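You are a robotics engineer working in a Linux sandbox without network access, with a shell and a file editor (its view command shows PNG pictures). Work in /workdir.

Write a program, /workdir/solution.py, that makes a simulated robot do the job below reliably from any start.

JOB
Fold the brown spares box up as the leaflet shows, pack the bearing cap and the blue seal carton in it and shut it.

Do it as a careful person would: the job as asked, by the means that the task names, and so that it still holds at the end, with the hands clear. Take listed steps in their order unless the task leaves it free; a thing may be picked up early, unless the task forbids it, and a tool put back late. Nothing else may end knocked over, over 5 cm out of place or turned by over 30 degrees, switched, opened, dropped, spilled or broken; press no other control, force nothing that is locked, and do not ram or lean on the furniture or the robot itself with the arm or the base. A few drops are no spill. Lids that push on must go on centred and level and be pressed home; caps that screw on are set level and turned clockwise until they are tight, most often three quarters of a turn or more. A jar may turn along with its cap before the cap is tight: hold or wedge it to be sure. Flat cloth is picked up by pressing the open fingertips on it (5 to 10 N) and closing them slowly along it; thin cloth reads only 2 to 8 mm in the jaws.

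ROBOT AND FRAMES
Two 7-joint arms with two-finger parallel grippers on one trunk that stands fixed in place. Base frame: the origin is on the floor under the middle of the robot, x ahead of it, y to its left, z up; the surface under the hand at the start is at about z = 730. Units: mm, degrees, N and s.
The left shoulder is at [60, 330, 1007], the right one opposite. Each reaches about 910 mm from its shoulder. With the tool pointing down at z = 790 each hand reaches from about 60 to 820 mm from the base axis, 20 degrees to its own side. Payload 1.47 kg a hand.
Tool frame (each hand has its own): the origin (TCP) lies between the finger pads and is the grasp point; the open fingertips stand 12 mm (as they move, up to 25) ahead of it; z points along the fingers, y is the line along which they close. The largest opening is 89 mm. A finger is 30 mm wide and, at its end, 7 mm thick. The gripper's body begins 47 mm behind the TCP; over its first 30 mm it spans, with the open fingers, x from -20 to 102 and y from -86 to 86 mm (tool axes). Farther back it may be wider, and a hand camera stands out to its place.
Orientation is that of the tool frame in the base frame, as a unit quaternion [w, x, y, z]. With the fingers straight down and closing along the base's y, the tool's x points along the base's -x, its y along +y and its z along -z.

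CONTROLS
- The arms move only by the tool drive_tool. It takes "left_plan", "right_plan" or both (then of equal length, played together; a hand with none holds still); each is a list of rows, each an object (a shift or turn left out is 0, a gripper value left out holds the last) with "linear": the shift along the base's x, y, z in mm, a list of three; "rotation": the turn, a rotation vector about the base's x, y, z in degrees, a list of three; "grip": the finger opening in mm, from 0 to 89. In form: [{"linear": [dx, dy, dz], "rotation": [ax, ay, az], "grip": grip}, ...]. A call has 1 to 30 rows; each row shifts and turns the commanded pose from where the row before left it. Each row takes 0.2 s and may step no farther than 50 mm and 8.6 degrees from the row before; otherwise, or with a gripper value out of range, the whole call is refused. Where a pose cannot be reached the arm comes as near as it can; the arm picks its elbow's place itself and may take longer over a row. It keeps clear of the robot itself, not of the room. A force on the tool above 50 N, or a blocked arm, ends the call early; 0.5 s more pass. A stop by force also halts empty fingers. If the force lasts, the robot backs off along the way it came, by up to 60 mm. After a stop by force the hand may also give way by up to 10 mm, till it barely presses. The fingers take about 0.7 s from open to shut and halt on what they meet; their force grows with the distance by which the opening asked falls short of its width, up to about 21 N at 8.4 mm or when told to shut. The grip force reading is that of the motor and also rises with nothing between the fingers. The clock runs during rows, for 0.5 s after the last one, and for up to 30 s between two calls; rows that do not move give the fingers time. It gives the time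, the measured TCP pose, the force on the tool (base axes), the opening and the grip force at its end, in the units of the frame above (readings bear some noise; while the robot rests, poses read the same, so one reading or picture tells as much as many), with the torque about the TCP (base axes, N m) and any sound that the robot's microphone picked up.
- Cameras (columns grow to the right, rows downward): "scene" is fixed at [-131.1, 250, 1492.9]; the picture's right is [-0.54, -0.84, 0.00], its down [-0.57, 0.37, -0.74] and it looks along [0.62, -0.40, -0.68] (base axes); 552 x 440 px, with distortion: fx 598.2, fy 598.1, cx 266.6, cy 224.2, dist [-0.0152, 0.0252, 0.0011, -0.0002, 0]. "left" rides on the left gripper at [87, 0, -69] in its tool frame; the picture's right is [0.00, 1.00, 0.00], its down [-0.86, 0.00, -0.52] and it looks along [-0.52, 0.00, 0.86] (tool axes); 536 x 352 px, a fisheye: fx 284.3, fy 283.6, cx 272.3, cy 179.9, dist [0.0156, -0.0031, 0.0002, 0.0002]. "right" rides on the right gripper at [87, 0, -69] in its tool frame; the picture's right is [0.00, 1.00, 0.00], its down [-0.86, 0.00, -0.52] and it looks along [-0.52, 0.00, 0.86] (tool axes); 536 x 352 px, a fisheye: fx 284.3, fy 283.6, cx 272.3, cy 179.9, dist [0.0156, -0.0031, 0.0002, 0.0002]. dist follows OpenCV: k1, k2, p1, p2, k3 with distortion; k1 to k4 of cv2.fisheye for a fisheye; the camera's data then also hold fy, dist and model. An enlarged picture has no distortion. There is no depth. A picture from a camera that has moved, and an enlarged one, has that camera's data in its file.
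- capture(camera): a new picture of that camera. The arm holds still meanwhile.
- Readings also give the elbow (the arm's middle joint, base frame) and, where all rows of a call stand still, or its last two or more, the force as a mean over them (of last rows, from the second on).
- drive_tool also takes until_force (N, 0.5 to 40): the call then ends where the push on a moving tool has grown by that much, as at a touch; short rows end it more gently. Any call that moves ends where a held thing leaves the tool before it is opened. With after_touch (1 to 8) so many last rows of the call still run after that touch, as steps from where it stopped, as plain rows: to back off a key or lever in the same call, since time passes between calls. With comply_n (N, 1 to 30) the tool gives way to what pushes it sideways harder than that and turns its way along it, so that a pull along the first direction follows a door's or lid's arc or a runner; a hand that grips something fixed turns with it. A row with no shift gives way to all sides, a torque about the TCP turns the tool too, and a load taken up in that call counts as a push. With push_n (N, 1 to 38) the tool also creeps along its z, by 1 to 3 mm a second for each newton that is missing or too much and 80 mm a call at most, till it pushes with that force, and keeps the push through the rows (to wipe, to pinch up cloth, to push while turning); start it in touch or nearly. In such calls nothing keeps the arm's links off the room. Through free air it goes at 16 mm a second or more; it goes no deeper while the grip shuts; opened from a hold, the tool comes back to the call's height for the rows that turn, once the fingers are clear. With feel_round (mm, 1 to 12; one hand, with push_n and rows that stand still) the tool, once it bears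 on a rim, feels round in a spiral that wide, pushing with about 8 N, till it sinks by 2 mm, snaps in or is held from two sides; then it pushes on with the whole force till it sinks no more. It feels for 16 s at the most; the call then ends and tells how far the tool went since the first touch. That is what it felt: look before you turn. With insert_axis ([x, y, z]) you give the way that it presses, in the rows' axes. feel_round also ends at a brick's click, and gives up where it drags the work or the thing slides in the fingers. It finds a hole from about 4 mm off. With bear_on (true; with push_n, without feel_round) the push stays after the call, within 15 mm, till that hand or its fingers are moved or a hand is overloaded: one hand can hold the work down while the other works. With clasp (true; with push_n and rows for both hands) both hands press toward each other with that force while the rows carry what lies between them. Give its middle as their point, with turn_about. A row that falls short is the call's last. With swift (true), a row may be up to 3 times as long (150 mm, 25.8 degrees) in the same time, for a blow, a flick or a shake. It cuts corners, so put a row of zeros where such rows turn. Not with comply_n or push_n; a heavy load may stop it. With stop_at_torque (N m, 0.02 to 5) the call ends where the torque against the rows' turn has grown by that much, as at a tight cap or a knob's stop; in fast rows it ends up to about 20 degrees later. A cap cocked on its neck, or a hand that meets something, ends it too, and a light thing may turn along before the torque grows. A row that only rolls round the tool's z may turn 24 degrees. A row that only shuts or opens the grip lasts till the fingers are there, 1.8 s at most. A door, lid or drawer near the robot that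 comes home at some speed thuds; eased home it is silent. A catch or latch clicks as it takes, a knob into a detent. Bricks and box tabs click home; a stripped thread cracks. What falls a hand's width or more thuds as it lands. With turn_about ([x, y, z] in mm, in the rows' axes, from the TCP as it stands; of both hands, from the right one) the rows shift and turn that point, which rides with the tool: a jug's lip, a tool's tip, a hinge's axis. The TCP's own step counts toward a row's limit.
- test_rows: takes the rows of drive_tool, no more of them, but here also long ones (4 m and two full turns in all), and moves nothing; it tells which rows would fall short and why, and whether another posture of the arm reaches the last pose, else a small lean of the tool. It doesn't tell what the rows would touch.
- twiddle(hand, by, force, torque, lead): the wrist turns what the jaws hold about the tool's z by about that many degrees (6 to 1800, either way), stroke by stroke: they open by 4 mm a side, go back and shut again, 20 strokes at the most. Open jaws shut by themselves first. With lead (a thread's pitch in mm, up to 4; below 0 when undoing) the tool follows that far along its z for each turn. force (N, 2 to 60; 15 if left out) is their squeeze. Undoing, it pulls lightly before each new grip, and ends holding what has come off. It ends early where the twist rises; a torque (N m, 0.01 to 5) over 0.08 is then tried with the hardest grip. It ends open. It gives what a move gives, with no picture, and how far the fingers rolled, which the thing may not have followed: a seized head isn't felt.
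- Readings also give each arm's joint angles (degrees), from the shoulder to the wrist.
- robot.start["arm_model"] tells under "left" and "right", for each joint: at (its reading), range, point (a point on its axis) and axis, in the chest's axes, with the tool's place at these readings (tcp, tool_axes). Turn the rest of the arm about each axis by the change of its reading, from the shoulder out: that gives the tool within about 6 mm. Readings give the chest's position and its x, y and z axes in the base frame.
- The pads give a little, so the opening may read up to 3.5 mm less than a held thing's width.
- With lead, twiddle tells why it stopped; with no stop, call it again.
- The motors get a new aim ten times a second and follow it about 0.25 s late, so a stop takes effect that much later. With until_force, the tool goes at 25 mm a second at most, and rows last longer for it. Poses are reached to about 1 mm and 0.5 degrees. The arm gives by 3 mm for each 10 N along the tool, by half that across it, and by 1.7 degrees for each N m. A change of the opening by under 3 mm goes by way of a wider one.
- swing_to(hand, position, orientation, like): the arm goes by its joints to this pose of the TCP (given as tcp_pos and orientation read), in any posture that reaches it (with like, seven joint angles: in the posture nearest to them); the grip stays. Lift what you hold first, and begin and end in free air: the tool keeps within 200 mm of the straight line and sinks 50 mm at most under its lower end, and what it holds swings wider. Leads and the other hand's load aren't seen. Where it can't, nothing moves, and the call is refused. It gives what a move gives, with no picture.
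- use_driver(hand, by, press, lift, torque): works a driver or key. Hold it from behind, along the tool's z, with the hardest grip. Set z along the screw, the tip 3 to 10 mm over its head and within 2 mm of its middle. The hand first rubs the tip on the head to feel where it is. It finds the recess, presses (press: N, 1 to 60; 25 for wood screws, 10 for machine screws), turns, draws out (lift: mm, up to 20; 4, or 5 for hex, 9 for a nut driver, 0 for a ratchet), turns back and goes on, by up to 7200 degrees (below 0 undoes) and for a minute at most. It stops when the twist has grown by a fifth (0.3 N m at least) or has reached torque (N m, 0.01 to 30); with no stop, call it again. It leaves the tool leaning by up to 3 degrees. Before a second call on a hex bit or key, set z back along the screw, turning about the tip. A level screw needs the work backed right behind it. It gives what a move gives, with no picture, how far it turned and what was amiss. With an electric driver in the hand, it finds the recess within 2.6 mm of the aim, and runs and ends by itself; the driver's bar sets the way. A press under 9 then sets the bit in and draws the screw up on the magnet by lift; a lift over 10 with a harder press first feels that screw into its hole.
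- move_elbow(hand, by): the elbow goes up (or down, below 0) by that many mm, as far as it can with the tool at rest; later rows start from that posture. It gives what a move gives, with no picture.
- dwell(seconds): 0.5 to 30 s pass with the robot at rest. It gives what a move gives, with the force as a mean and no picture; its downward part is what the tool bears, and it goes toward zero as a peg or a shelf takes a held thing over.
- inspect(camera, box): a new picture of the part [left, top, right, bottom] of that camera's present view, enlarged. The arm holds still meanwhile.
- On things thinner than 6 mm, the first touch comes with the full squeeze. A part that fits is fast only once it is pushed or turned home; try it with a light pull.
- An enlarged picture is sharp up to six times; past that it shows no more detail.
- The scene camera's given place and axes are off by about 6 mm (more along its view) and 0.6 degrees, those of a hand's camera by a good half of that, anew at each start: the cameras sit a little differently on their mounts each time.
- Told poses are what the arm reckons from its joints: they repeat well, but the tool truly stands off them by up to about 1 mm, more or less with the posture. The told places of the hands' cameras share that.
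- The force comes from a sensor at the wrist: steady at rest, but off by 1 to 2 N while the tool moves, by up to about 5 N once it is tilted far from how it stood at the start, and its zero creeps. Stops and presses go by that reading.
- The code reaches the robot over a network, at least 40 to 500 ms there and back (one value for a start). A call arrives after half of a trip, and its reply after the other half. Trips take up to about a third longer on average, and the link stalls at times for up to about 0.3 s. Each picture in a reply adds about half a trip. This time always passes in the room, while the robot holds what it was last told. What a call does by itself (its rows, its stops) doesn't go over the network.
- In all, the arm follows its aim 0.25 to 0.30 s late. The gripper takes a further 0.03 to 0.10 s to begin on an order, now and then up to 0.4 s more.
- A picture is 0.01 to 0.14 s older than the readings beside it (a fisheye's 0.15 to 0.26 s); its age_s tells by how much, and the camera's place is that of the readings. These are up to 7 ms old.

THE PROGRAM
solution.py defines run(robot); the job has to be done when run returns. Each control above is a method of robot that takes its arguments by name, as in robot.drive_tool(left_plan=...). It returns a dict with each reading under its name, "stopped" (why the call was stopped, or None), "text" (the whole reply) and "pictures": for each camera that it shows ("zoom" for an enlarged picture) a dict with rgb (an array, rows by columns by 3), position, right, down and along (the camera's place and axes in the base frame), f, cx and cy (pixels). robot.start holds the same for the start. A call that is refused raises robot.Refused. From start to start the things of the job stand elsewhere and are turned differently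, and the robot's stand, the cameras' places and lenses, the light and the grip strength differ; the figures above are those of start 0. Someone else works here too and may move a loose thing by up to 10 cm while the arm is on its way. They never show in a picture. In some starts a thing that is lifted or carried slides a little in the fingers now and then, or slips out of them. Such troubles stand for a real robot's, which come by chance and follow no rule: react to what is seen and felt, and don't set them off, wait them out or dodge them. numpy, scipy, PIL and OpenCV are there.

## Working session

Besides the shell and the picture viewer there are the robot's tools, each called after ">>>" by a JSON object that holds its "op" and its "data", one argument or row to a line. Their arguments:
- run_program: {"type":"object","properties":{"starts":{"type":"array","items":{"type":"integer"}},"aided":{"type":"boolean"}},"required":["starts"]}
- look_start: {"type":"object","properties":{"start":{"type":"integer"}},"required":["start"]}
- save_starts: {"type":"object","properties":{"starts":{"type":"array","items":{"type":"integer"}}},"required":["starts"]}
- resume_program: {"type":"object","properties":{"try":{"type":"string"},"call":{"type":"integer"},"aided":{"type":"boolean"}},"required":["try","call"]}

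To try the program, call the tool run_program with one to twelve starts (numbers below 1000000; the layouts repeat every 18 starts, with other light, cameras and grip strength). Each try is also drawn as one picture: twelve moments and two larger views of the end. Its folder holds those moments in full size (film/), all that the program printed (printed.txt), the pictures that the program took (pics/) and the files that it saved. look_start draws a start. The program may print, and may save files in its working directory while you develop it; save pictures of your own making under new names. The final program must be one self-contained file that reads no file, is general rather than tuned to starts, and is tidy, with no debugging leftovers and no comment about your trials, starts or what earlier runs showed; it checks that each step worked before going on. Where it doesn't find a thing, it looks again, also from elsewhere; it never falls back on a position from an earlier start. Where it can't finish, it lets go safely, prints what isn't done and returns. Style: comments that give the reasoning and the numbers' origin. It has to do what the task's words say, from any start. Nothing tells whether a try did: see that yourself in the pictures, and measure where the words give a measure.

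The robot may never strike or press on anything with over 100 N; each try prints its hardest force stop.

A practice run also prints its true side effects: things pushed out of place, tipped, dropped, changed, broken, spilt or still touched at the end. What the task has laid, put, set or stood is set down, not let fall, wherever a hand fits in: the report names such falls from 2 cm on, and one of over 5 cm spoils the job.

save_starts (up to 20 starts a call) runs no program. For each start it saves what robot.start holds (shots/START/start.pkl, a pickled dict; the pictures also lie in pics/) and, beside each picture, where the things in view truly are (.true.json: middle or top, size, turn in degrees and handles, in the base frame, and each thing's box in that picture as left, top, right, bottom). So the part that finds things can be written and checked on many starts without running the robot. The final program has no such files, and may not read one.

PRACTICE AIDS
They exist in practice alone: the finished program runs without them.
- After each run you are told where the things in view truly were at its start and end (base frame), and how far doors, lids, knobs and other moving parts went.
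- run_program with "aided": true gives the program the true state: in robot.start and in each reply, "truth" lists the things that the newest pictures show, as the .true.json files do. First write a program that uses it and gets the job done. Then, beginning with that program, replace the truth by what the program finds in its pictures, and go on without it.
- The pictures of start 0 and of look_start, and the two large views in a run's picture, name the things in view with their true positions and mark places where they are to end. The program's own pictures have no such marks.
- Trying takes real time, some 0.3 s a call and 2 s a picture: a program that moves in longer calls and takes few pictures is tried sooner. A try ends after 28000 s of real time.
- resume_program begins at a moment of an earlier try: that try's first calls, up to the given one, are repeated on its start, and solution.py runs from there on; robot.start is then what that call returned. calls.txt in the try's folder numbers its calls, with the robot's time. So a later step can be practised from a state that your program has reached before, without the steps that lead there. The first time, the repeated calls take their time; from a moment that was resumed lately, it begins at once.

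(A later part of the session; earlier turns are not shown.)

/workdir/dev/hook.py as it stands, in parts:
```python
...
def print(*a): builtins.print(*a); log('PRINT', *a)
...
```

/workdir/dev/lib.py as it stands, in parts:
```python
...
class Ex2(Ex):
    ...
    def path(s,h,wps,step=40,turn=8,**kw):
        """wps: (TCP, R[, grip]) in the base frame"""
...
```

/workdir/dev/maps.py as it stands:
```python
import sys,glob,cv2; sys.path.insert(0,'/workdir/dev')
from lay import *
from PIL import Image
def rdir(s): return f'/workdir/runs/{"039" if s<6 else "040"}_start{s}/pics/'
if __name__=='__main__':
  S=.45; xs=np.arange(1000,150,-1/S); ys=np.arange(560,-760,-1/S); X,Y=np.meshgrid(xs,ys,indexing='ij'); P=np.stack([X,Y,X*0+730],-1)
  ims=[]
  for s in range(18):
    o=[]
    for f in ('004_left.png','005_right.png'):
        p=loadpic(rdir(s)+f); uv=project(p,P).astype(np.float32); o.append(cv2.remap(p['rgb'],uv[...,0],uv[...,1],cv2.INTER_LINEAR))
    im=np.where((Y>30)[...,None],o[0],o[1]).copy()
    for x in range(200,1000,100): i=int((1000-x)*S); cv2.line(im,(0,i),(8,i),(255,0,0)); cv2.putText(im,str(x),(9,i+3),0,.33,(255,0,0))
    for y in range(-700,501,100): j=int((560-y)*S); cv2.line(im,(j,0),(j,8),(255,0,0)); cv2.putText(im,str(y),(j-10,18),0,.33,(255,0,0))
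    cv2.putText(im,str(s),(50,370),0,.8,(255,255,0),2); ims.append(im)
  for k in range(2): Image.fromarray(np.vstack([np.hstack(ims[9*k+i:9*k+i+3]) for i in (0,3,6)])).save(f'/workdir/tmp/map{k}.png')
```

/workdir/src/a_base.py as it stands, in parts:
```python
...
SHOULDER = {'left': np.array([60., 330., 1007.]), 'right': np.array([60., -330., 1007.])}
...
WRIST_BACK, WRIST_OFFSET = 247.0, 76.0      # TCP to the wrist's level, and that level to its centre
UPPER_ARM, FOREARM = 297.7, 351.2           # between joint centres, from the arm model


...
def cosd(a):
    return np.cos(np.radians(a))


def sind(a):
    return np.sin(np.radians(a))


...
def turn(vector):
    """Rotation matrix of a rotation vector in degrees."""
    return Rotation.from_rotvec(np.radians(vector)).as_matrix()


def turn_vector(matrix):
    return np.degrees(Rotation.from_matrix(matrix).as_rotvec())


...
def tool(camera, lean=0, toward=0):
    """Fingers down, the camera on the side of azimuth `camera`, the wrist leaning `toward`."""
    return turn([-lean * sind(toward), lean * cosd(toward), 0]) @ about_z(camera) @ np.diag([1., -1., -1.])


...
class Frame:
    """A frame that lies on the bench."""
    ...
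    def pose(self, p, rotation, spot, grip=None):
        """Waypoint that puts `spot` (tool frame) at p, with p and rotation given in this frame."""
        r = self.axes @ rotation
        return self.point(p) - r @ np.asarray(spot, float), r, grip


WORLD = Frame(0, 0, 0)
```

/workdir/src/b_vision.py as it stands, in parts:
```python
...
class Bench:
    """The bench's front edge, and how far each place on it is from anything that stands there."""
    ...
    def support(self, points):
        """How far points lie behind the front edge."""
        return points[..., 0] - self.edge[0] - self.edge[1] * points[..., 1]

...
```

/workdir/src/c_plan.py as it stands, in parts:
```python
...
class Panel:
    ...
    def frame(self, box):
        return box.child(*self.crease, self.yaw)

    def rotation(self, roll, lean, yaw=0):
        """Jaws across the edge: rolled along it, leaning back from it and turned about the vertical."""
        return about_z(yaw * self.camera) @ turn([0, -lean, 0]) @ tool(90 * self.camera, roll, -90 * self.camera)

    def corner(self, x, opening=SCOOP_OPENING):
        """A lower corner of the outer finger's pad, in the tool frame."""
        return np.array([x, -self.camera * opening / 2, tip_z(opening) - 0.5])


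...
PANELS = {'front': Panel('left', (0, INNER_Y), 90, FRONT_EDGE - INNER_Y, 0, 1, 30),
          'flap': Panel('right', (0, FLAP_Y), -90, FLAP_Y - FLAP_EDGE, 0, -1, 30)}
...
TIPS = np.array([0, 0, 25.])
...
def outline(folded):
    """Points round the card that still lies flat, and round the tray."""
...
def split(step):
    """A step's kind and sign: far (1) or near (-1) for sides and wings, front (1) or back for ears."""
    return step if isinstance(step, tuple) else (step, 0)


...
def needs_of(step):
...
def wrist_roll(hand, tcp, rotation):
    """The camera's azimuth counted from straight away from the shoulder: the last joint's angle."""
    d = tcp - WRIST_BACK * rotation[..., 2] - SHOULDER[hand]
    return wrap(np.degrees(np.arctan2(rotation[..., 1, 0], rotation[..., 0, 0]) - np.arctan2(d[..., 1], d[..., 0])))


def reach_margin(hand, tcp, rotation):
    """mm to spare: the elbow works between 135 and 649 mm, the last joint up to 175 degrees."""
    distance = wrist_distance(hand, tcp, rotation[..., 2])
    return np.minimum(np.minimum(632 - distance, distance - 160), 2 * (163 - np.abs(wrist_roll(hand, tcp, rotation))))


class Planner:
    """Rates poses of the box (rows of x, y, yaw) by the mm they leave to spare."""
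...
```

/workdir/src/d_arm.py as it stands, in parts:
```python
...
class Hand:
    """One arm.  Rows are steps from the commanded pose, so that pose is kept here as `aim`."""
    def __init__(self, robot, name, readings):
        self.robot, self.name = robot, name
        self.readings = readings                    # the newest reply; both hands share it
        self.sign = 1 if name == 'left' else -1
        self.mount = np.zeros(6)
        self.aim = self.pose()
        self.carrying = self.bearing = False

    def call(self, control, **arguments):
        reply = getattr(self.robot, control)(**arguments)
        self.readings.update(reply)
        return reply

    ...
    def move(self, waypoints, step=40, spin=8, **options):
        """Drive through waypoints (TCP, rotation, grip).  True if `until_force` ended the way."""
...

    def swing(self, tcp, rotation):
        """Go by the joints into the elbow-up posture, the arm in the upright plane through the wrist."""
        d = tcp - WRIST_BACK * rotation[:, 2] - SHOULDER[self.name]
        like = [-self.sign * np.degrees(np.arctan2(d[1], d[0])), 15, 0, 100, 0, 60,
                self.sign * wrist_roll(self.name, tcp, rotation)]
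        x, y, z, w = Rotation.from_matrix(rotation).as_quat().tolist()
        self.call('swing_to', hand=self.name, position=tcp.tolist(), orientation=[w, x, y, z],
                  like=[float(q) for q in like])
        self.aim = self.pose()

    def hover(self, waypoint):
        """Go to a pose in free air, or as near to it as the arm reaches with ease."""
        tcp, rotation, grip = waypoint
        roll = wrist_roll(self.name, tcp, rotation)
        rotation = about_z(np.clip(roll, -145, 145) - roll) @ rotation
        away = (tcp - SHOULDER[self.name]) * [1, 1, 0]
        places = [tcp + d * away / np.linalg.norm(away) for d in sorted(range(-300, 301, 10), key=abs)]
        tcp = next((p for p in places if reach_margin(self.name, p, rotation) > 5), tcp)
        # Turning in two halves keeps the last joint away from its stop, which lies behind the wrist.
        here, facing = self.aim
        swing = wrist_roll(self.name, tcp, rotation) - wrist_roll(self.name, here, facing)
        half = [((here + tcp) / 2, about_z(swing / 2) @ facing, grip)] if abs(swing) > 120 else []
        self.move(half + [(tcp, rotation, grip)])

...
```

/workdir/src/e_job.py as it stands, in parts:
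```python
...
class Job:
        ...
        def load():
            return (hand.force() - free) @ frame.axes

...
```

View /workdir/runs/048_start6/film.png

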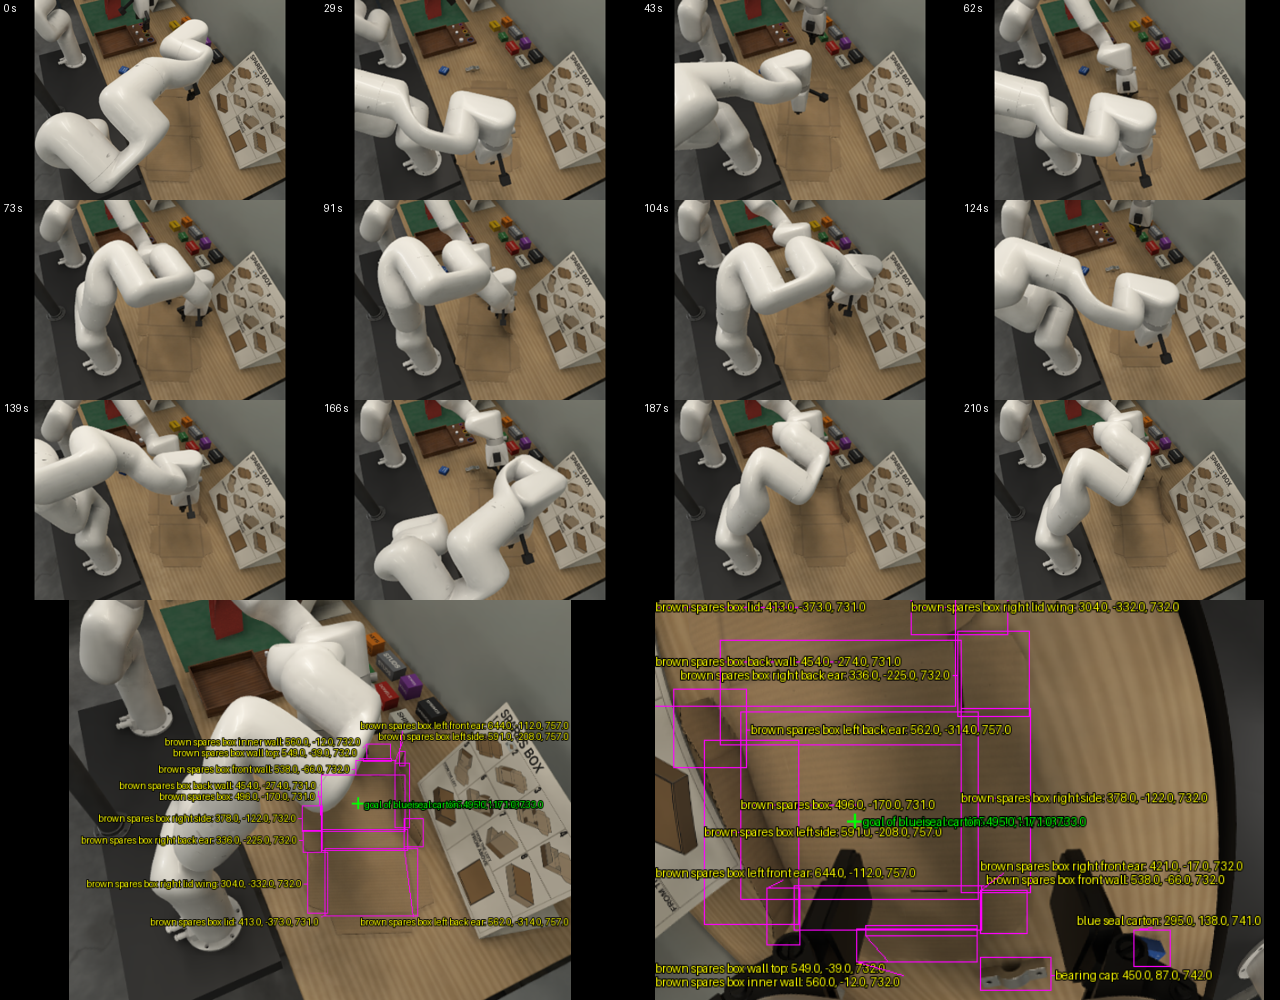

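```bash
cd /workdir && grep -n "^98 \|^112 " runs/048_start6/log.txt | cut -c300-900; python3 - <<'E'
import pickle,glob,numpy as np
np.set_printoptions(precision=0,suppress=True,linewidth=200)
for r in ['048_start6','048_start2','048_start13','048_start16']:
    print(r)
    for f in sorted(glob.glob(f'runs/{r}/state_*.pkl'),key=lambda f:int(f.split('_')[-1][:-4])):
        s=pickle.load(open(f,'rb')); R=s['readings']
        print(f.split('_')[-1],'L',np.array(R['left_joint angles']),np.array(R['left_elbow']),'R',np.array(R['right_joint angles']),np.array(R['right_elbow']),np.array(R['right_tcp_pos']))
s=pickle.load(open('shots/0/start.pkl','rb'))
import pprint; pprint.pprint(s['arm_model'],width=200)
E
```

```text
he other arm; short by 7.0 mm and 0.0 degrees)'} [-13 39 58 123 130 -52 15]
 other arm; short by 6.0 mm and 0.0 degrees)'} [-14 39 59 123 129 -51 15]
048_start6
28.pkl L [28. 17.  8. 92. -2. 71. 80.] [ 178.  259. 1271.] R [-15. -37.   7. 156.   5.  61. 104.] [ -69. -289. 1272.] [ 335. -366.  925.]
51.pkl L [ 33.  37.  18. 110.  24.  18.  89.] [ 233.  197. 1209.] R [-20.  16.  23. 115.   3.  67. 117.] [ 184. -355. 1276.] [ 499. -292.  863.]
87.pkl L [ 30.  26.  13. 104.  23.  36.  89.] [ 206.  234. 1248.] R [-22.  26.  70. 119. 147. -61.   5.] [ 213. -339. 1262.] [ 359. -163.  885.]
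101.pkl L [ 30.  27.  12. 102.  22.  37.  90.] [ 208.  231. 1246.] R [-24.  30.  72. 117. 143. -63.   3.] [ 228. -350. 1252.] [ 375. -170.  885.]
048_start2
28.pkl L [ 28.  40.   8.  58.  -5.  83. 110.] [ 256.  216. 1199.] R [  4.  30. -20.  85.  11.  67.  68.] [ 250. -335. 1236.] [ 655. -448.  926.]
49.pkl L [ 37.  66.  10.  59.   3.  31. 132.] [ 286.  150. 1079.] R [ 18.   1. -17. 142.   5.  19.  81.] [ 116. -328. 1299.] [ 535. -319.  864.]
89.pkl L [ 41.  52.   9.  84.   4.  21. 134.] [ 253.  152. 1147.] R [ 11.  50. -16.  60.  11.  90.  84.] [ 314. -295. 1157.] [ 656. -308.  863.]
100.pkl L [ 41.  52.   9.  84.   4.  21. 134.] [ 253.  152. 1147.] R [ 12.  24. -18. 106.   9.  52.  52.] [ 224. -311. 1255.] [ 611. -371.  855.]
131.pkl L [ 44.  42.   3.  77.  -2.  62. 142.] [ 228.  167. 1191.] R [  5.  28.  -7. 117.  30.  52.  35.] [ 242. -321. 1242.] [ 528. -284.  760.]
187.pkl L [34. 30. 12. 94. -8. 56. 54.] [ 213.  214. 1235.] R [ 16.  20.  -5. 131.  48.  35.  54.] [ 204. -292. 1265.] [ 494. -188.  760.]
214.pkl L [ 52.  66.   3.  60.  16.  30. 136.] [ 236.  102. 1080.] R [-16.  17.  -8. 113.  21.  61. -42.] [ 188. -374. 1272.] [ 525. -467.  863.]
229.pkl L [ 52.  66.   3.  59.  16.  30. 136.] [ 236.  101. 1080.] R [  1.  40. -10.  76.   2.  82.  77.] [ 288. -335. 1199.] [ 620. -399.  863.]
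269.pkl L [ 54.  56.  -3.  57.  15.  47. 146.] [ 224.  113. 1129.] R [-28. -15.  14. 153.  26.  27.  42.] [  42. -306. 1303.] [ 452. -419.  883.]
316.pkl L [ 54.  56.  -4.  56.  17.  42. 144.] [ 223.  111. 1126.] R [-53. -11.  40. 142.   6.  42.  62.] [  76. -296. 1302.] [ 452. -429.  884.]
048_start13
28.pkl L [ 25.   4.   8. 109.  -1.  67. 112.] [ 122.  293. 1296.] R [  3.   4.  -6. 120.   1.  56.  78.] [ 131. -332. 1296.] [ 534. -356.  925.]
53.pkl L [ 35.  37.  11. 114.   9.   5. 132.] [ 233.  198. 1211.] R [12. 44.  1. 68.  1. 86. 94.] [ 297. -278. 1180.] [ 625. -196.  864.]
69.pkl L [ 35.  37.  11. 114.   9.   5. 132.] [ 233.  198. 1210.] R [-24. -30.  50. 162.  42.  25.  72.] [ -28. -246. 1279.] [ 406. -226.  864.]
80.pkl L [ 35.  37.  11. 114.   9.   5. 132.] [ 233.  198. 1210.] R [-38.  30.  51. 110. -28.  54.  83.] [ 222. -405. 1245.] [ 592. -262.  855.]
102.pkl L [ 31.  35.   8.  86.  -5.  59. 115.] [ 238.  214. 1216.] R [-43.  36.  51. 128.  -7.  29.  90.] [ 232. -436. 1225.] [ 517. -197.  760.]
140.pkl L [32. 32. 15. 93. -9. 57. 59.] [ 220.  215. 1230.] R [-43.  36.  51. 128.  -7.  29.  90.] [ 232. -435. 1226.] [ 517. -197.  761.]
174.pkl L [ 46.  62.   8.  65.   8.  30. 141.] [ 250.  120. 1097.] R [-74.  38.  65. 109. -20.  62. -11.] [ 159. -509. 1223.] [ 552. -435.  864.]
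189.pkl L [ 47.  62.   8.  65.   8.  30. 142.] [ 249.  119. 1098.] R [-24.  49.  37.  68. -27.  90.  93.] [ 301. -401. 1166.] [ 640. -360.  863.]
204.pkl L [ 47.  62.   8.  65.   8.  30. 141.] [ 250.  119. 1098.] R [-146.   23.  129.  158.  -27.   22.   88.] [  12. -411. 1289.] [ 438. -390.  864.]
231.pkl L [ 31.  23.  13. 112.  19.  28. 124.] [ 194.  237. 1256.] R [-127.  -50.   84.  102.   50.   88.   11.] [ 235. -185. 1199.] [ 552. -465.  986.]
048_start16
28.pkl L [ 18.   6.  -2. 106.   0.  67.  80.] [ 141.  307. 1292.] R [  6.   1.   8. 123.   0.  56. 109.] [ 116. -317. 1299.] [ 509. -221.  924.]
51.pkl L [ 19.  30.  15. 122.  42.  14.  76.] [ 234.  256. 1237.] R [ 91.  -6. -51. 144. -36.  32. 164.] [ 101. -329. 1302.] [408. -71. 863.]
70.pkl L [ 19.  29.  15. 122.  42.  14.  76.] [ 233.  256. 1238.] R [ 36.  58. -36.  51.  35.  97. 102.] [ 298. -194. 1124.] [630. -88. 863.]
81.pkl L [ 19.  29.  15. 122.  42.  14.  76.] [ 233.  255. 1238.] R [ 62.  30. -48. 107.  27.  55.  72.] [ 179. -192. 1242.] [ 574. -148.  855.]
102.pkl L [25. 30.  2. 95. -1. 55. 87.] [ 233.  249. 1235.] R [ 58.  31. -34. 121.  70.  38.  66.] [ 186. -186. 1235.] [517. -66. 761.]
141.pkl L [ 25.  21.   7. 108.  -3.  51.  29.] [ 196.  259. 1262.] R [ 57.  31. -33. 121.  70.  38.  66.] [ 186. -187. 1235.] [518. -66. 761.]
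166.pkl L [ 41.  46.   7.  92.  28.  25. 106.] [ 242.  162. 1172.] R [ 34.   4. -43. 133.  29.  50. -25.] [ 128. -328. 1297.] [ 492. -341.  864.]
181.pkl L [ 41.  46.   7.  92.  28.  25. 106.] [ 242.  162. 1172.] R [ 20.  36. -23.  85.  15.  81.  89.] [ 266. -275. 1215.] [ 596. -287.  863.]
200.pkl L [ 43.  33.   3.  93.  24.  39. 114.] [ 206.  189. 1224.] R [-28. -41.  48. 164.  41.  34.  80.] [ -69. -219. 1251.] [ 392. -270.  884.]
221.pkl L [ 42.  46.   6.  92.  28.  26. 106.] [ 240.  160. 1172.] R [-127.   36.  131.  163.  -56.   35.  143.] [   5. -468. 1265.] [ 397. -273.  865.]
248.pkl L [ 30.  16.   2. 120.  34.  35.  94.] [ 171.  263. 1275.] R [-110.   22.  113.  122.  -22.   69.   85.] [  74. -434. 1286.] [ 491. -367.  984.]
{'left': {'at': [32.32, -6.05, -2.62, 111.2, -0.29, 74.85, -150.18],
          'axis': [[0.0, 0.0, -1.0], [0.5346, 0.8451, 0.0], [0.0891, -0.0564, -0.9944], [0.4957, 0.8685, -0.0048], [-0.8377, 0.4795, 0.2614], [0.4969, 0.8678, 0.0001], [0.0001, -0.0002, 1.0]],
          'point': [[60.0, 330.0, 0.0], [60.0, 330.0, 0.0], [33.9, 346.5, 291.4], [79.2, 320.7, 296.9], [383.9, 146.7, 282.2], [383.9, 146.7, 282.2], [449.9, 108.9, 185.1]],
          'range': [[-175.0, 175.0], [-116.0, 118.0], [-175.0, 175.0], [-3.0, 181.0], [-175.0, 175.0], [-95.0, 178.0], [-175.0, 175.0]],
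          'slides': [False, False, False, False, False, False, False],
          'tcp': [449.8, 109.0, 35.3],
          'tool_axes': [[-1.0, -0.0005, 0.0001], [-0.0005, 1.0, 0.0002], [-0.0001, 0.0002, -1.0]]},
 'right': {'at': [75.31, -38.35, -67.09, 127.01, -36.56, 73.79, -154.68],
           'axis': [[0.0, 0.0, 1.0], [-0.9673, 0.2535, 0.0], [-0.1573, -0.6003, 0.7842], [-0.1934, 0.7974, 0.5716], [0.868, 0.4106, -0.2792], [-0.4277, 0.9039, -0.0004], [0.0001, -0.0004, -1.0]],
           'point': [[60.0, -330.0, 0.0], [60.0, -330.0, 0.0], [13.9, -505.9, 229.8], [64.7, -502.6, 242.4], [397.5, -396.3, 206.6], [397.5, -396.3, 206.6], [466.2, -363.8, 109.6]],
           'range': [[-175.0, 175.0], [-116.0, 118.0], [-175.0, 175.0], [-3.0, 181.0], [-175.0, 175.0], [-95.0, 178.0], [-175.0, 175.0]],
           'slides': [False, False, False, False, False, False, False],
           'tcp': [466.2, -363.9, -40.2],
           'tool_axes': [[-1.0, 0.0, -0.0001], [0.0, 1.0, -0.0004], [0.0001, -0.0004, -1.0]]}}
```

View /workdir/runs/048_start6/film/10_187s.png

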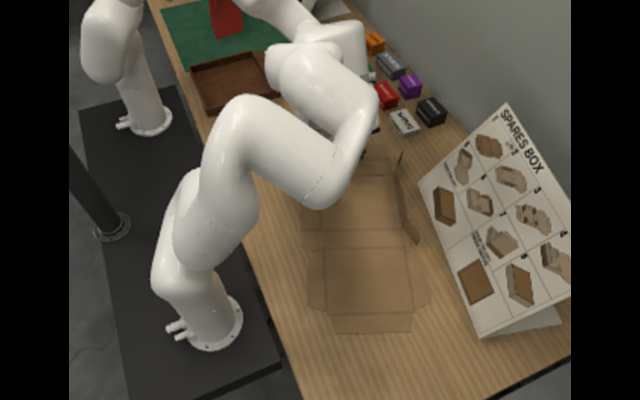

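```bash
cd /workdir
cat src/a_base.py src/b_vision.py src/c_plan.py src/d_arm.py > solution.py && cat >> solution.py <<'E'
np.set_printoptions(precision=0, suppress=True, linewidth=200)
def run(robot):
    R=dict(robot.start); L,H=Hand(robot,'left',R),Hand(robot,'right',R)
    def show(t,h=H):
        d=h.pose()[0]-247*h.pose()[1][:,2]-SHOULDER[h.name]; e=np.array(R[h.name+'_elbow'])-SHOULDER[h.name]
        off=(d[0]*e[1]-d[1]*e[0])/np.hypot(*d[:2])
        print(t,round(R['clock'],1),np.array(R[h.name+'_joint angles']),'off',round(off),'z',round(e[2]))
    L.swing(*WORLD.pose([450,250,300],tool(70),TIPS)[:2]); show('Lswing',L)
    for by in (-20,-20,100,-30): L.call('move_elbow',hand='left',by=by); show(f'Lelbow{by}',L)
    box=Frame(486,-166,-24); p=PANELS['side',-1]; f=p.frame(box)
    def loop():
        for roll,lean,x in ((5,3,-55),(-13,6,-50),(-13,20,-45),(0,20,-25),(0,0,0),(0,0,40),(0,20,-25),(5,3,-55)):
            H.move([f.pose([x,p.along,110],p.rotation(roll,lean),p.corner(0))]); show(f' {roll} {lean} {x}')
    H.swing(*box.pose([0,-150,150],tool(-80),TIPS)[:2]); show('swing')
    H.hover(f.pose([-55,p.along,110],p.rotation(5,3),p.corner(0))); show('hover')
    for by in (100,-20,-20): H.call('move_elbow',hand='right',by=by); show(f'elbow{by}')
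    loop()
    for pl in ((0,-150,150),(150,-45,110),(0,-290,150),(-140,-240,110),(0,-340,230)):
        H.hover(box.pose(pl,tool(-80),TIPS)); show(pl)
    H.swing(*box.pose([0,-150,150],tool(-80),TIPS)[:2]); show('swing')
    for by in (-20,-20,100,-20): H.call('move_elbow',hand='right',by=by); show(f'elbow{by}')
E
```

```text
(no output)
```

>>> {"op": "run_program", "data": {
  "starts": [6],
  "aided": true
}}

```text
start 6: the program ran to its end; ended at 54 s after 28 calls; force stops 0; side effects: none; picture: runs/049_start6/film.png
truly, at the start (base frame, mm): brown spares box middle [417.0, -201.0, 731.0], turned 154.0 degrees; bearing cap middle [450.0, 87.0, 742.0], turned 171.0 degrees; brown spares box inside top [417.0, -202.0, 733.0], turned 154.0 degrees; blue seal carton middle [295.0, 138.0, 741.0], turned -139.0 degrees; brown spares box back wall middle [369.0, -302.0, 731.0], turned to -0.0 degrees (shut 90.0, open 0.0); brown spares box left back ear middle [483.0, -356.0, 731.0], turned to 0.0 degrees (shut 90.0, open 0.0); brown spares box left side middle [532.0, -256.0, 731.0], turned to 0.0 degrees (shut 90.0, open 0.0); brown spares box lid middle [322.0, -398.0, 731.0], turned to 0.0 degrees (shut 90.0, open 0.0); brown spares box left lid wing middle [426.0, -452.0, 731.0], turned to 0.0 degrees (shut 90.0, open 0.0); brown spares box front wall middle [466.0, -99.0, 731.0], turned to -0.0 degrees (shut 90.0, open 0.0); brown spares box right back ear middle [255.0, -246.0, 731.0], turned to 0.0 degrees (shut 90.0, open 0.0); brown spares box right side middle [303.0, -145.0, 731.0], turned to 0.0 degrees (shut 90.0, open 0.0); brown spares box left front ear middle [581.0, -154.0, 731.0], turned to -0.0 degrees (shut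 90.0, open 0.0); brown spares box wall top middle [479.0, -73.0, 731.0], turned to -0.0 degrees (shut 90.0, open 0.0); leaflet middle [706.0, -405.0, 863.0], turned -104.0 degrees; brown spares box right lid wing middle [216.0, -351.0, 731.0], turned to 0.0 degrees (shut 90.0, open 0.0)
truly, at the end (base frame, mm): brown spares box middle [417.0, -201.0, 731.0], turned 154.0 degrees; bearing cap middle [450.0, 87.0, 742.0], turned 171.0 degrees; brown spares box inside top [417.0, -202.0, 733.0], turned 154.0 degrees; blue seal carton middle [295.0, 138.0, 741.0], turned -139.0 degrees; brown spares box back wall middle [369.0, -302.0, 731.0], turned to -0.0 degrees (shut 90.0, open 0.0); brown spares box left back ear middle [483.0, -356.0, 731.0], turned to 0.0 degrees (shut 90.0, open 0.0); brown spares box left side middle [532.0, -256.0, 731.0], turned to 0.0 degrees (shut 90.0, open 0.0); brown spares box lid middle [322.0, -398.0, 731.0], turned to 0.0 degrees (shut 90.0, open 0.0); brown spares box left lid wing middle [426.0, -452.0, 731.0], turned to 0.0 degrees (shut 90.0, open 0.0); brown spares box right back ear middle [255.0, -246.0, 731.0], turned to 0.0 degrees (shut 90.0, open 0.0); brown spares box right side middle [303.0, -145.0, 731.0], turned to 0.0 degrees (shut 90.0, open 0.0); brown spares box front wall middle [466.0, -99.0, 731.0], turned to -0.0 degrees (shut 90.0, open 0.0); brown spares box right lid wing middle [216.0, -351.0, 731.0], turned to 0.0 degrees (shut 90.0, open 0.0); brown spares box left front ear middle [581.0, -154.0, 731.0], turned to -0.0 degrees (shut 90.0, open 0.0); brown spares box wall top middle [479.0, -73.0, 731.0], turned to -0.0 degrees (shut 90.0, open 0.0); brown spares box lid flap middle [278.0, -491.0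, 731.0], turned to 0.0 degrees (shut 90.0, open 0.0)
truly, parts that move: brown spares box back wall turns from 90 (shut) to 0 (open) degrees: -0 at the start, -0 to -0 on the way, -0 at the end; brown spares box left back ear turns from 90 (shut) to 0 (open) degrees: 0 at the start, 0 to 0 on the way, 0 at the end; brown spares box left side turns from 90 (shut) to 0 (open) degrees: 0 at the start, 0 to 0 on the way, 0 at the end; brown spares box lid turns from 90 (shut) to 0 (open) degrees: 0 at the start, 0 to 0 on the way, 0 at the end; brown spares box left lid wing turns from 90 (shut) to 0 (open) degrees: 0 at the start, 0 to 0 on the way, 0 at the end; brown spares box front wall turns from 90 (shut) to 0 (open) degrees: -0 at the start, -0 to -0 on the way, -0 at the end; brown spares box right back ear turns from 90 (shut) to 0 (open) degrees: 0 at the start, 0 to 0 on the way, 0 at the end; brown spares box right side turns from 90 (shut) to 0 (open) degrees: 0 at the start, 0 to 0 on the way, 0 at the end
Lswing 5.5 [  9. -16.   3. 119.   1.  77.  81.] off -4 z 296
Lelbow-20 7.3 [-44. -25.  46. 118.  18.  80.  66.] off -96 z 281
Lelbow-20 8.6 [-58. -32.  54. 117.  26.  83.  58.] off -136 z 265
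Lelbow100 10.0 [-31. -20.  36. 119.  12.  78.  71.] off -64 z 290
Lelbow-30 11.5 [-58. -32.  54. 117.  26.  84.  58.] off -136 z 264
swing 17.4 [ -8. -16.  12. 144.   4.  52. 105.] off 17 z 296
hover 19.3 [  0. -15.  33. 149.   4.  46. 141.] off 41 z 295
elbow100 20.4 [  0. -15.  33. 149.   4.  46. 141.] off 41 z 295
elbow-20 21.8 [-28. -25.  61. 148.  22.  49. 127.] off 110 z 277
elbow-20 23.0 [-34. -31.  67. 148.  30.  51. 120.] off 141 z 262
 5 3 -55 24.0 [-35. -31.  68. 148.  30.  52. 123.] off 143 z 261
 -13 6 -50 25.4 [-19. -33.  51. 160.  50.  38. 105.] off 124 z 263
 -13 20 -45 26.6 [-13. -42.  59. 166.  54.  27. 110.] off 162 z 237
 0 20 -25 27.7 [-29. -44.  70. 156.  40.  38. 120.] off 195 z 223
 0 0 0 29.2 [-50. -23.  73. 143.  30.  48. 114.] off 111 z 275
 0 0 40 30.4 [-65. -16.  83. 138.  22.  46. 116.] off 80 z 283
 0 20 -25 31.8 [-28. -43.  69. 156.  38.  37. 122.] off 189 z 228
 5 3 -55 33.1 [-36. -33.  69. 148.  32.  53. 122.] off 151 z 257
(0, -150, 150) 35.7 [-46. -23.  48. 143.  20.  55.  92.] off 87 z 284
(150, -45, 110) 38.3 [-37.  31.  50. 106. -28.  57. 129.] off -93 z 235
(0, -290, 150) 41.5 [-59. -30.  39. 150.  22.  57.  67.] off 98 z 273
(-140, -240, 110) 43.1 [-34. -61.  39. 172.  37.  68.  76.] off 164 z 176
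(0, -340, 230) 45.9 [-60. -34.  28. 141.  16.  71.  62.] off 89 z 269
swing 48.0 [ -9. -16.  13. 144.   5.  52. 105.] off 19 z 296
elbow-20 49.7 [-48. -24.  51. 143.  23.  55.  90.] off 96 z 281
elbow-20 50.9 [-60. -32.  60. 142.  32.  59.  83.] off 139 z 263
elbow100 52.2 [-40. -21.  43. 143.  18.  54.  94.] off 73 z 287
elbow-20 53.5 [-54. -28.  56. 142.  27.  57.  87.] off 116 z 274
```

```bash
cd /workdir && python3 - <<'E'
s=open('src/d_arm.py').read()
old=s[s.index("    def swing(self"):s.index("    def hover(self")]
new='''    def links(self, joints):
        """Elbow, TCP and the tool's rotation at these joint angles, by the arm model."""
        model, p, r, points = self.model, SHOULDER[self.name] * [0, 0, 1], np.eye(3), []
        for axis, point, angle in zip(np.array(model['axis']), np.array(model['point']), joints - model['at']):
            points.append(p + r @ point)
            r = r @ turn(axis * angle)
            p = points[-1] - r @ point
        return points[3], p + r @ model['tcp'], r @ np.array(model['tool_axes']).T

    def posture(self, tcp, rotation):
        """Joint angles for a pose, the elbow swung outward.  Under an upright elbow the wrist flips
        when the hand leans back near the body, and it then stands in the other arm's way."""
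        wrist = tcp - WRIST_BACK * rotation[:, 2] - SHOULDER[self.name]
        azimuth = np.degrees(np.arctan2(wrist[1], wrist[0]))
        outward = self.sign * np.array([-sind(azimuth), cosd(azimuth), 0])
        up = self.sign * np.cross(wrist / np.linalg.norm(wrist), outward)

        def errors(joints):
            elbow, p, r = self.links(joints)
            elbow = elbow - SHOULDER[self.name]
            swivel = np.degrees(np.arctan2(elbow @ outward, elbow @ up))
            return np.r_[p - tcp, 4 * turn_vector(r @ rotation.T), swivel - ELBOW_OUT]

        guess = [-self.sign * azimuth - 60, 35, 60, 110, -35, 60, self.sign * wrist_roll(self.name, tcp, rotation)]
        return least_squares(errors, guess).x

    def swing(self, tcp, rotation):
        """Go by the joints into that posture, unless the arm is in it.  The tool may stray by 200 mm."""
        like = self.posture(tcp, rotation)
        if np.abs(like - self.readings[self.name + '_joint angles']).max() > 15 or np.linalg.norm(tcp - self.aim[0]) > 5:
            x, y, z, w = Rotation.from_matrix(rotation).as_quat().tolist()
            self.call('swing_to', hand=self.name, position=tcp.tolist(), orientation=[w, x, y, z], like=like.tolist())
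            self.aim = self.pose()

'''
s=s.replace(old,new).replace("        self.mount = np.zeros(6)\n","        self.model = readings['arm_model'][name]\n        self.mount = np.zeros(6)\n")
open('src/d_arm.py','w').write(s)
a=open('src/a_base.py').read()
a=a.replace("UPPER_ARM, FOREARM = 297.7, 351.2           # between joint centres, from the arm model\n","ELBOW_OUT = 32.0                            # more than the hand ever leans outward in a stroke\n")
open('src/a_base.py','w').write(a)
E
grep -n "UPPER_ARM\|FOREARM" src/*.py
cat src/a_base.py src/b_vision.py src/c_plan.py src/d_arm.py > tmp/base.py && python3 - <<'E'
import sys,pickle,time; sys.path.insert(0,'/workdir/tmp')
from base import *
np.set_printoptions(precision=0, suppress=True, linewidth=200)
R=pickle.load(open('/workdir/shots/0/start.pkl','rb'))
L,H=Hand(None,'left',R),Hand(None,'right',R)
s=pickle.load(open('/workdir/runs/048_start6/state_87.pkl','rb'))['readings']
for h in (L,H):
    e,p,r=h.links(np.array(s[h.name+'_joint angles'])); h.readings=s; print(e,s[h.name+'_elbow'],p,h.pose()[0],turn_vector(r@h.pose()[1].T))
for b in (Frame(486,-166,-24),Frame(407,-27,17),Frame(635,-262,6),Frame(382,-170,17),Frame(497,-330,-14)):
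  for h,y in ((L,230),(H,-340)):
    tcp,r,_=b.pose([0,y,230],tool(70*h.sign),TIPS); t=time.time(); q=h.posture(tcp,r); e,p,rr=h.links(q); print(h.name,tcp,q,e,np.linalg.norm(p-tcp).round(1),round(time.time()-t,2))
E
```

```text
[ 206.  234. 1248.] [206.0, 233.9, 1247.9] [ 503. -117.  882.] [ 503. -117.  883.] [-0.  0. -0.]
[ 213. -339. 1262.] [212.8, -339.0, 1262.1] [ 359. -163.  885.] [ 359. -163.  885.] [-0. -0. -0.]
left [580.  44. 985.] [-11.  35.  57.  81. -30.  79.  92.] [ 258.  325. 1229.] 0.0 0.01
right [ 348. -477.  985.] [-155.   42.  138.  140.  -27.   75.   93.] [ -76. -431. 1251.] 0.0 0.01
left [340. 193. 985.] [-104.   44.  141.  142.  -27.   76.  139.] [  50.  506. 1247.] 0.0 0.01
right [ 506. -352.  985.] [-96.  29. 105. 118. -30.  73.  74.] [  97. -466. 1269.] 0.0 0.01
left [611. -33. 985.] [ 13.  48.  42.  53. -30.  88. 122.] [ 289.  240. 1175.] 0.0 0.01
right [ 671. -600.  985.] [-41.  50.  41.  47. -30.  90.  51.] [ 271. -470. 1163.] 0.0 0.01
left [315.  50. 985.] [-67.  35. 126. 131. -29.  73. 160.] [ 154.  443. 1266.] 0.0 0.01
right [ 481. -495.  985.] [-112.   29.  103.  117.  -30.   73.   55.] [  57. -472. 1269.] 0.0 0.01
left [ 553. -107.  985.] [ 21.  47.  42.  53. -30.  88. 110.] [ 273.  210. 1177.] 0.0 0.01
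right [ 415. -660.  985.] [-122.   29.   92.  110.  -30.   73.   63.] [  32. -475. 1265.] 0.0 0.01
```

```bash
cd /workdir && sed -n 263,330p runs/048_start2/log.txt | cut -c1-170 | sed -n 6,36p; python3 - <<'E'
import sys,pickle,time; sys.path.insert(0,'/workdir/tmp')
from base import *
np.set_printoptions(precision=0, suppress=True, linewidth=200)
s=pickle.load(open('/workdir/runs/048_start2/state_187.pkl','rb'))
print(s['items'],s['edge'],s['box'])
b = Bench.__new__(Bench); b.edge, b.distance = s['edge'], s['distance']
items={k:Frame(*v) for k,v in s['items'].items()}
P=Planner(b,items)
img=np.clip(b.distance*3,0,255).astype(np.uint8); img=cv2.cvtColor(img,cv2.COLOR_GRAY2BGR)
def px(p): return (int((p[1]-b.YS[0])/3),int((p[0]-b.XS[0])/3))
box=Frame(*s['box'])
for p in outline(s['folded']): cv2.circle(img,px(box.point([*p,0])),1,(0,0,255),-1)
for it in items.values(): cv2.circle(img,px(it.origin),8,(255,0,0),1)
cv2.line(img,px((b.edge[0]-800*b.edge[1],-800)),px((b.edge[0]+500*b.edge[1],500)),(0,160,0))
cv2.imwrite('/workdir/tmp/m.png',cv2.resize(img[::-1,::-1],None,fx=2,fy=2))
for st in ('flap',('wing',1),('wing',-1),'back'):
    n=needs_of(st); poses=np.array([list(box)])
    print(st,[(h[0],round(float(reach_margin(h,box.point(p),box.axes@r)))) for h,p,r in n.poses],[round(float(b.support(box.point([*p,0])))) for p in n.supported])
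E
```

```text
274 495s hold.bear_down l [ -1.8 -164.9 7.2] F [-4.6 9.9 26.3] g0.0 o [0 0 0] | | [ 8.1 -3.3 -3.5]
275 498s hold.bear_down l [ -2.2 -164.5 8.1] F [-0.2 0.6 1.8] g0.0 o [0 0 0] | | [ 8.1 -3.5 -3.5] STOP stopped in row 6 (left hand): the arm was blocked; the commanded po
276 500s hold.bear_down l [ 0.5 -169.5 7.8] F [-4.4 8.9 25.9] g0.0 o [0 0 0] | | [ 6.3 1.3 -3.5]
277 502s hold.bear_down l [ 0.2 -168.9 8.8] F [-0.1 0. 1.7] g0.0 o [0 0 0] | | [ 6.3 1. -3.5] STOP stopped in row 6 (left hand): the arm was blocked; the commanded pose i
278 503s locate.hover r [ 0.2 -289.9 149.1] F [-0.1 0.1 -0.1] g0.0 o [0 0 2] | | [ 6.3 1.3 -3.5]
fit [-0.9 0.5 0.1] [6. 3.]
located [ 494.1 -161.2 15.4] err [0. 0. 0.]
281 505s scoop.hover r [ -96.8 -246.8 112.2] F [ 0.1 0.2 -0.4] g74.9 o [ 0 -1 2] | | [ 0.1 0.1 -0. ]
282 507s fold_panel.scoop r [ -96.3 -246.7 11.1] F [-0.1 -0.2 -0.5] g74.9 o [ 0 -1 2] | | [ 0.1 0.1 -0. ]
283 508s scoop.touch r [ -96.2 -246.8 6. ] F [-0.1 0. 1.2] g74.9 o [ 0 -1 1] | Rw=0 | [ 0.1 0.1 -0. ] T
284 510s fold_panel.scoop r [-111.5 -247.6 7.1] F [ 0.1 -0.1 -0.2] g74.9 o [0 0 0] | Rw=2 | [ 0.1 0.1 -0. ]
285 511s scoop.touch r [-111.6 -247.3 3.4] F [ 0.1 -0.3 0.2] g74.9 o [ 0 -1 0] | | [ 0.1 0.1 -0. ] T
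286 513s fold_panel.scoop r [ -98.4 -246.5 3.5] F [-2.2 -0.7 2.3] g75.6 o [0 0 0] | | [-1.8 -1.2 -0.7]
287 514s fold_panel.scoop r [ -93.6 -246.6 3.4] F [-1.9 -0.8 3.3] g75.6 o [ 0 -1 0] | Rw=3 | [-3.7 -2.1 -1.4]
288 519s fold_panel.scoop r [ -83.5 -243.2 36.2] F [ 0.1 0.2 -0.4] g74.9 o [ 0 -1 0] | | [-4.2 -2.1 -1.8]
289 520s fold_panel.scoop r [-111.5 -247.4 33.2] F [ 0.1 -0. -0.3] g74.9 o [0 0 0] | | [-4.2 -2.1 -1.8]
290 521s fold_panel.scoop r [-111.6 -247.2 7.8] F [ 0. 0. -0.7] g74.9 o [ 0 -1 0] | | [-4.2 -2.1 -1.8]
291 522s scoop.touch r [-111.7 -247.3 3.5] F [0.2 0. 0.2] g74.9 o [ 0 -1 0] | | [-4.2 -2.1 -1.8] T
292 524s fold_panel.scoop r [ -98.6 -246.7 3.4] F [-1.8 0.3 3.2] g75.6 o [ 0 -1 0] | | [-4.2 -2.1 -1.8]
293 525s fold_panel.scoop r [ -93.8 -247.2 3.2] F [-2.4 0. 3.2] g75.6 o [ 0 -1 0] | | [-4.2 -2.1 -1.8]
294 530s fold_panel.scoop r [ -83.2 -242.1 35.7] F [ 0. 0.4 -0.4] g74.9 o [ 0 -1 0] | | [-4.6 -2.3 -1.8]
295 531s fold_panel.scoop r [-110.9 -247.3 32.4] F [ 0.4 0.5 -0.5] g74.9 o [ 0 -1 0] | | [-4.6 -2.3 -1.8]
296 532s fold_panel.scoop r [-111.4 -247.2 6.6] F [ 0.2 0. -0.4] g74.9 o [ 0 -1 0] | | [-4.6 -2.3 -1.8]
297 534s scoop.touch r [-110.9 -247.7 3.7] F [0.5 0.1 0.1] g74.9 o [ 0 -1 0] | | [-4.6 -2.3 -1.8] T
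298 535s fold_panel.scoop r [ -99.8 -246.6 3. ] F [-2.5 0.1 4. ] g75.6 o [0 0 0] | | [-4.6 -2.3 -1.8]
299 536s fold_panel.scoop r [ -94.5 -246. 3. ] F [-0.9 1.2 1.8] g75.2 o [0 0 0] | | [-4.6 -2.3 -1.8]
300 541s fold_panel.scoop r [ -84.3 -242.8 36.3] F [ 0.1 0.2 -0.3] g74.9 o [0 0 0] | | [-4.6 -2.3 -1.8]
301 542s fold_panel.scoop r [-111.9 -247.2 33.1] F [ 0.6 0. -0.3] g74.9 o [ 0 -1 0] | | [-4.6 -2.3 -1.8]
302 544s fold_panel.scoop r [-111.6 -247.3 7. ] F [ 0.1 -0. -0.2] g74.9 o [0 0 0] | | [-4.6 -2.3 -1.8]
303 545s scoop.touch r [-112.1 -247.6 3.3] F [0. 0.4 1.1] g74.9 o [0 0 0] | | [-4.6 -2.3 -1.8]
304 546s fold_panel.scoop r [ -99.2 -247. 3.5] F [ 0. 0. -0.4] g74.9 o [0 0 0] | | [-4.6 -2.3 -1.8]
{'bearing cap': [608.0, -2.0, 86.0], 'seal carton': [569.0, 83.0, -101.0]} [378.   0.] [492.9752583217665, -157.17424760633344, 5.898942475393737]
flap [('l', 10), ('l', 9), ('r', 236), ('r', 225), ('r', 131), ('r', 192), ('r', 222)] [29, 13, 218, 202, 167, 137, 51, 65, 210, 224]
('wing', 1) [('l', 10), ('l', 9), ('r', 127), ('r', 118), ('r', 51), ('r', 68), ('r', 174)] [29, 13, 218, 202, 288, 291, 51, 65, 210, 224]
('wing', -1) [('l', 10), ('l', 9), ('r', 103), ('r', 118), ('r', 90), ('r', 66), ('r', 176)] [29, 13, 218, 202, -7, -10, 51, 65, 210, 224]
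back [('l', 52), ('l', 52), ('r', 227), ('r', 118), ('r', 227), ('r', 218), ('l', 35), ('l', 45)] [29, 13, 218, 202, 151]
```

View /workdir/tmp/m.png

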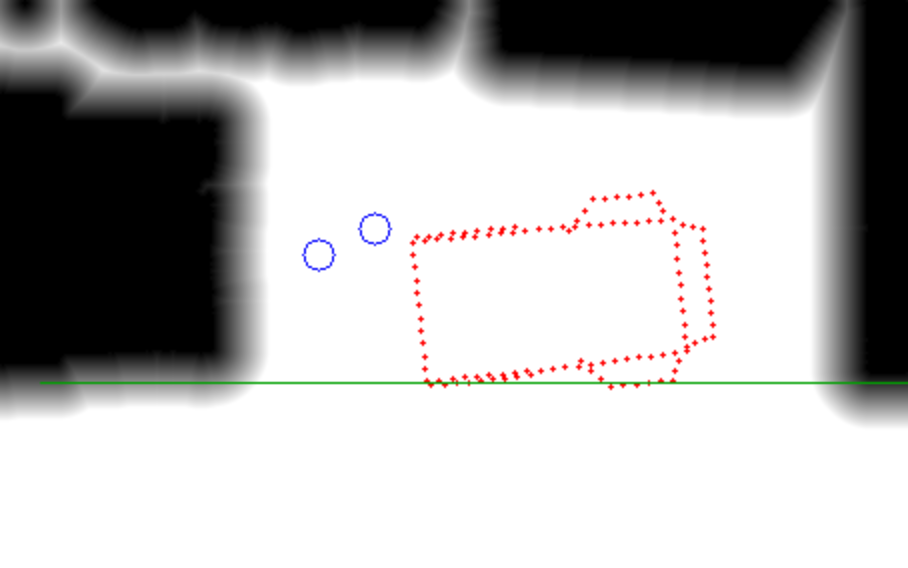

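```bash
cd /workdir && ls tmp | head -50; cat dev/t2.py dev/t3.py; grep -l zoom runs/0[01]*/calls.txt | head
```

```text
a.png
b.png
base.py
m.png
map0.png
map1.png
sc0.png
sc1.png
sc2.png
import sys,time; sys.path.insert(0,'/workdir/dev')
from maps import rdir,things,loadpic,pickle,Image
exec(open('/workdir/src/a_base.py').read()+open('/workdir/src/b_vision.py').read())
np.set_printoptions(precision=1,suppress=True,linewidth=200)
L=[((*a,CARD),(*b,CARD),w) for p,a,b,w in CREASES]; ims=[]; out={}
for s in range(18):
    V=[View(loadpic(rdir(s)+f)) for f in ('004_left.png','005_right.png')]; T=things(s)
    t=T['brown spares box']; g=Frame(t['centre'][0]+6,t['centre'][1]-5,wrap(t['yaw']+181)); t0=time.time()
    f,n=fit_box(V[1],g,L); t1=time.time()
    f2,m=calibrate({'left':[V[0]],'right':[V[1]]},f,L); V[0].mount=m['left']; V[1].mount=m['right']; t2=time.time()
    e=lambda f:np.array([f.x-t['centre'][0],f.y-t['centre'][1],wrap(f.yaw-t['yaw']-180)])
    o=[];its={}
    for name,tn in (('bearing cap','bearing cap'),('seal carton','blue seal carton')):
        k=T[tn]; its[name]=Frame(*k['centre'][:2],k['yaw'])
        for v in V:
            it=find_item(v,name,card_colour(v,f2)); P=180 if name[0]=='b' else 90
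            o.append(None if it is None else np.round([it.x-k['centre'][0],it.y-k['centre'][1],(it.yaw-k['yaw']+P/2)%P-P/2]).astype(int))
    t3=time.time(); b=Bench(V,f2,its.values())
    print(s,e(f),n,e(f2),o,b.edge*[1,1000],np.array([t1-t0,t2-t1,t3-t2,time.time()-t3]))
    ims.append(np.clip(b.distance[::-1,::-1]*2+(b.distance[::-1,::-1]>0)*60,0,255).astype(np.uint8))
Image.fromarray(np.vstack([np.hstack(ims[i:i+3]) for i in range(0,18,3)])).resize((1020,1278)).save('/workdir/tmp/a.png')
import sys,time; sys.path.insert(0,'/workdir/dev')
from maps import rdir,things,loadpic,pickle,Image
exec(''.join(open('/workdir/src/'+f).read() for f in ('a_base.py','b_vision.py','c_plan.py')))
np.set_printoptions(precision=0,suppress=True,linewidth=200)
def handle(s):
    n=Needs(); n.reach('right',(103*s,-20,20),tool(-90)); n.reach('right',(103*s,-20,110),tool(-90)); return n
for s in range(18):
    V=[View(loadpic(rdir(s)+f)) for f in ('004_left.png','005_right.png')]; T=things(s)
    t=T['brown spares box']; box=Frame(*t['centre'][:2],wrap(t['yaw']+180))
    its={n:Frame(*T[tn]['centre'][:2],T[tn]['yaw']) for n,tn in (('bearing cap','bearing cap'),('seal carton','blue seal carton'))}
    b=Bench(V,box,its.values()); taken=b.distance==0
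    row=taken[np.argmin(abs(b.XS-500))]; free=np.where(~row&(b.YS<200)&(b.YS>-800))[0]; lo=free.min()
    taken[np.ix_(b.XS<470,(np.arange(len(b.YS))>=lo)&(b.YS<205))]=False
    b.distance=ndimage.distance_transform_edt(~taken)*3
    P=Planner(b,its); m={k:P.suits(box,('side',k)) for k in (1,-1)}; first=max(m,key=m.get)
    steps=[('side',first),('side',-first),('ears',-1),('ears',1),'front','flap',('wing',1),('wing',-1),'back']
    folded=set(); o=f'{s} E{b.edge[0]:.0f} {np.array(list(box))} sides{np.array([m[1],m[-1]])} '; t0=time.time()
    for i,st in enumerate(steps):
        mm=P.suits(box,st)
        if i and mm<0:
            k=max([k for k in (1,-1) if ('side',k) in folded],key=lambda k:P.suits(box,('handle',k)))
            nb=P.better_place(box,folded,steps[i:],k)
            if nb is None: o+=' NONE'
            else: box=nb; o+=f' >{np.array(list(box))}'; mm=P.suits(box,st)
        o+=f' {"".join(str(x)[:2] for x in st) if isinstance(st,tuple) else st[:2]}:{mm:.0f}'; folded.add(st)
    print(' '.join(o.split()),f'{time.time()-t0:.1f}s')
```

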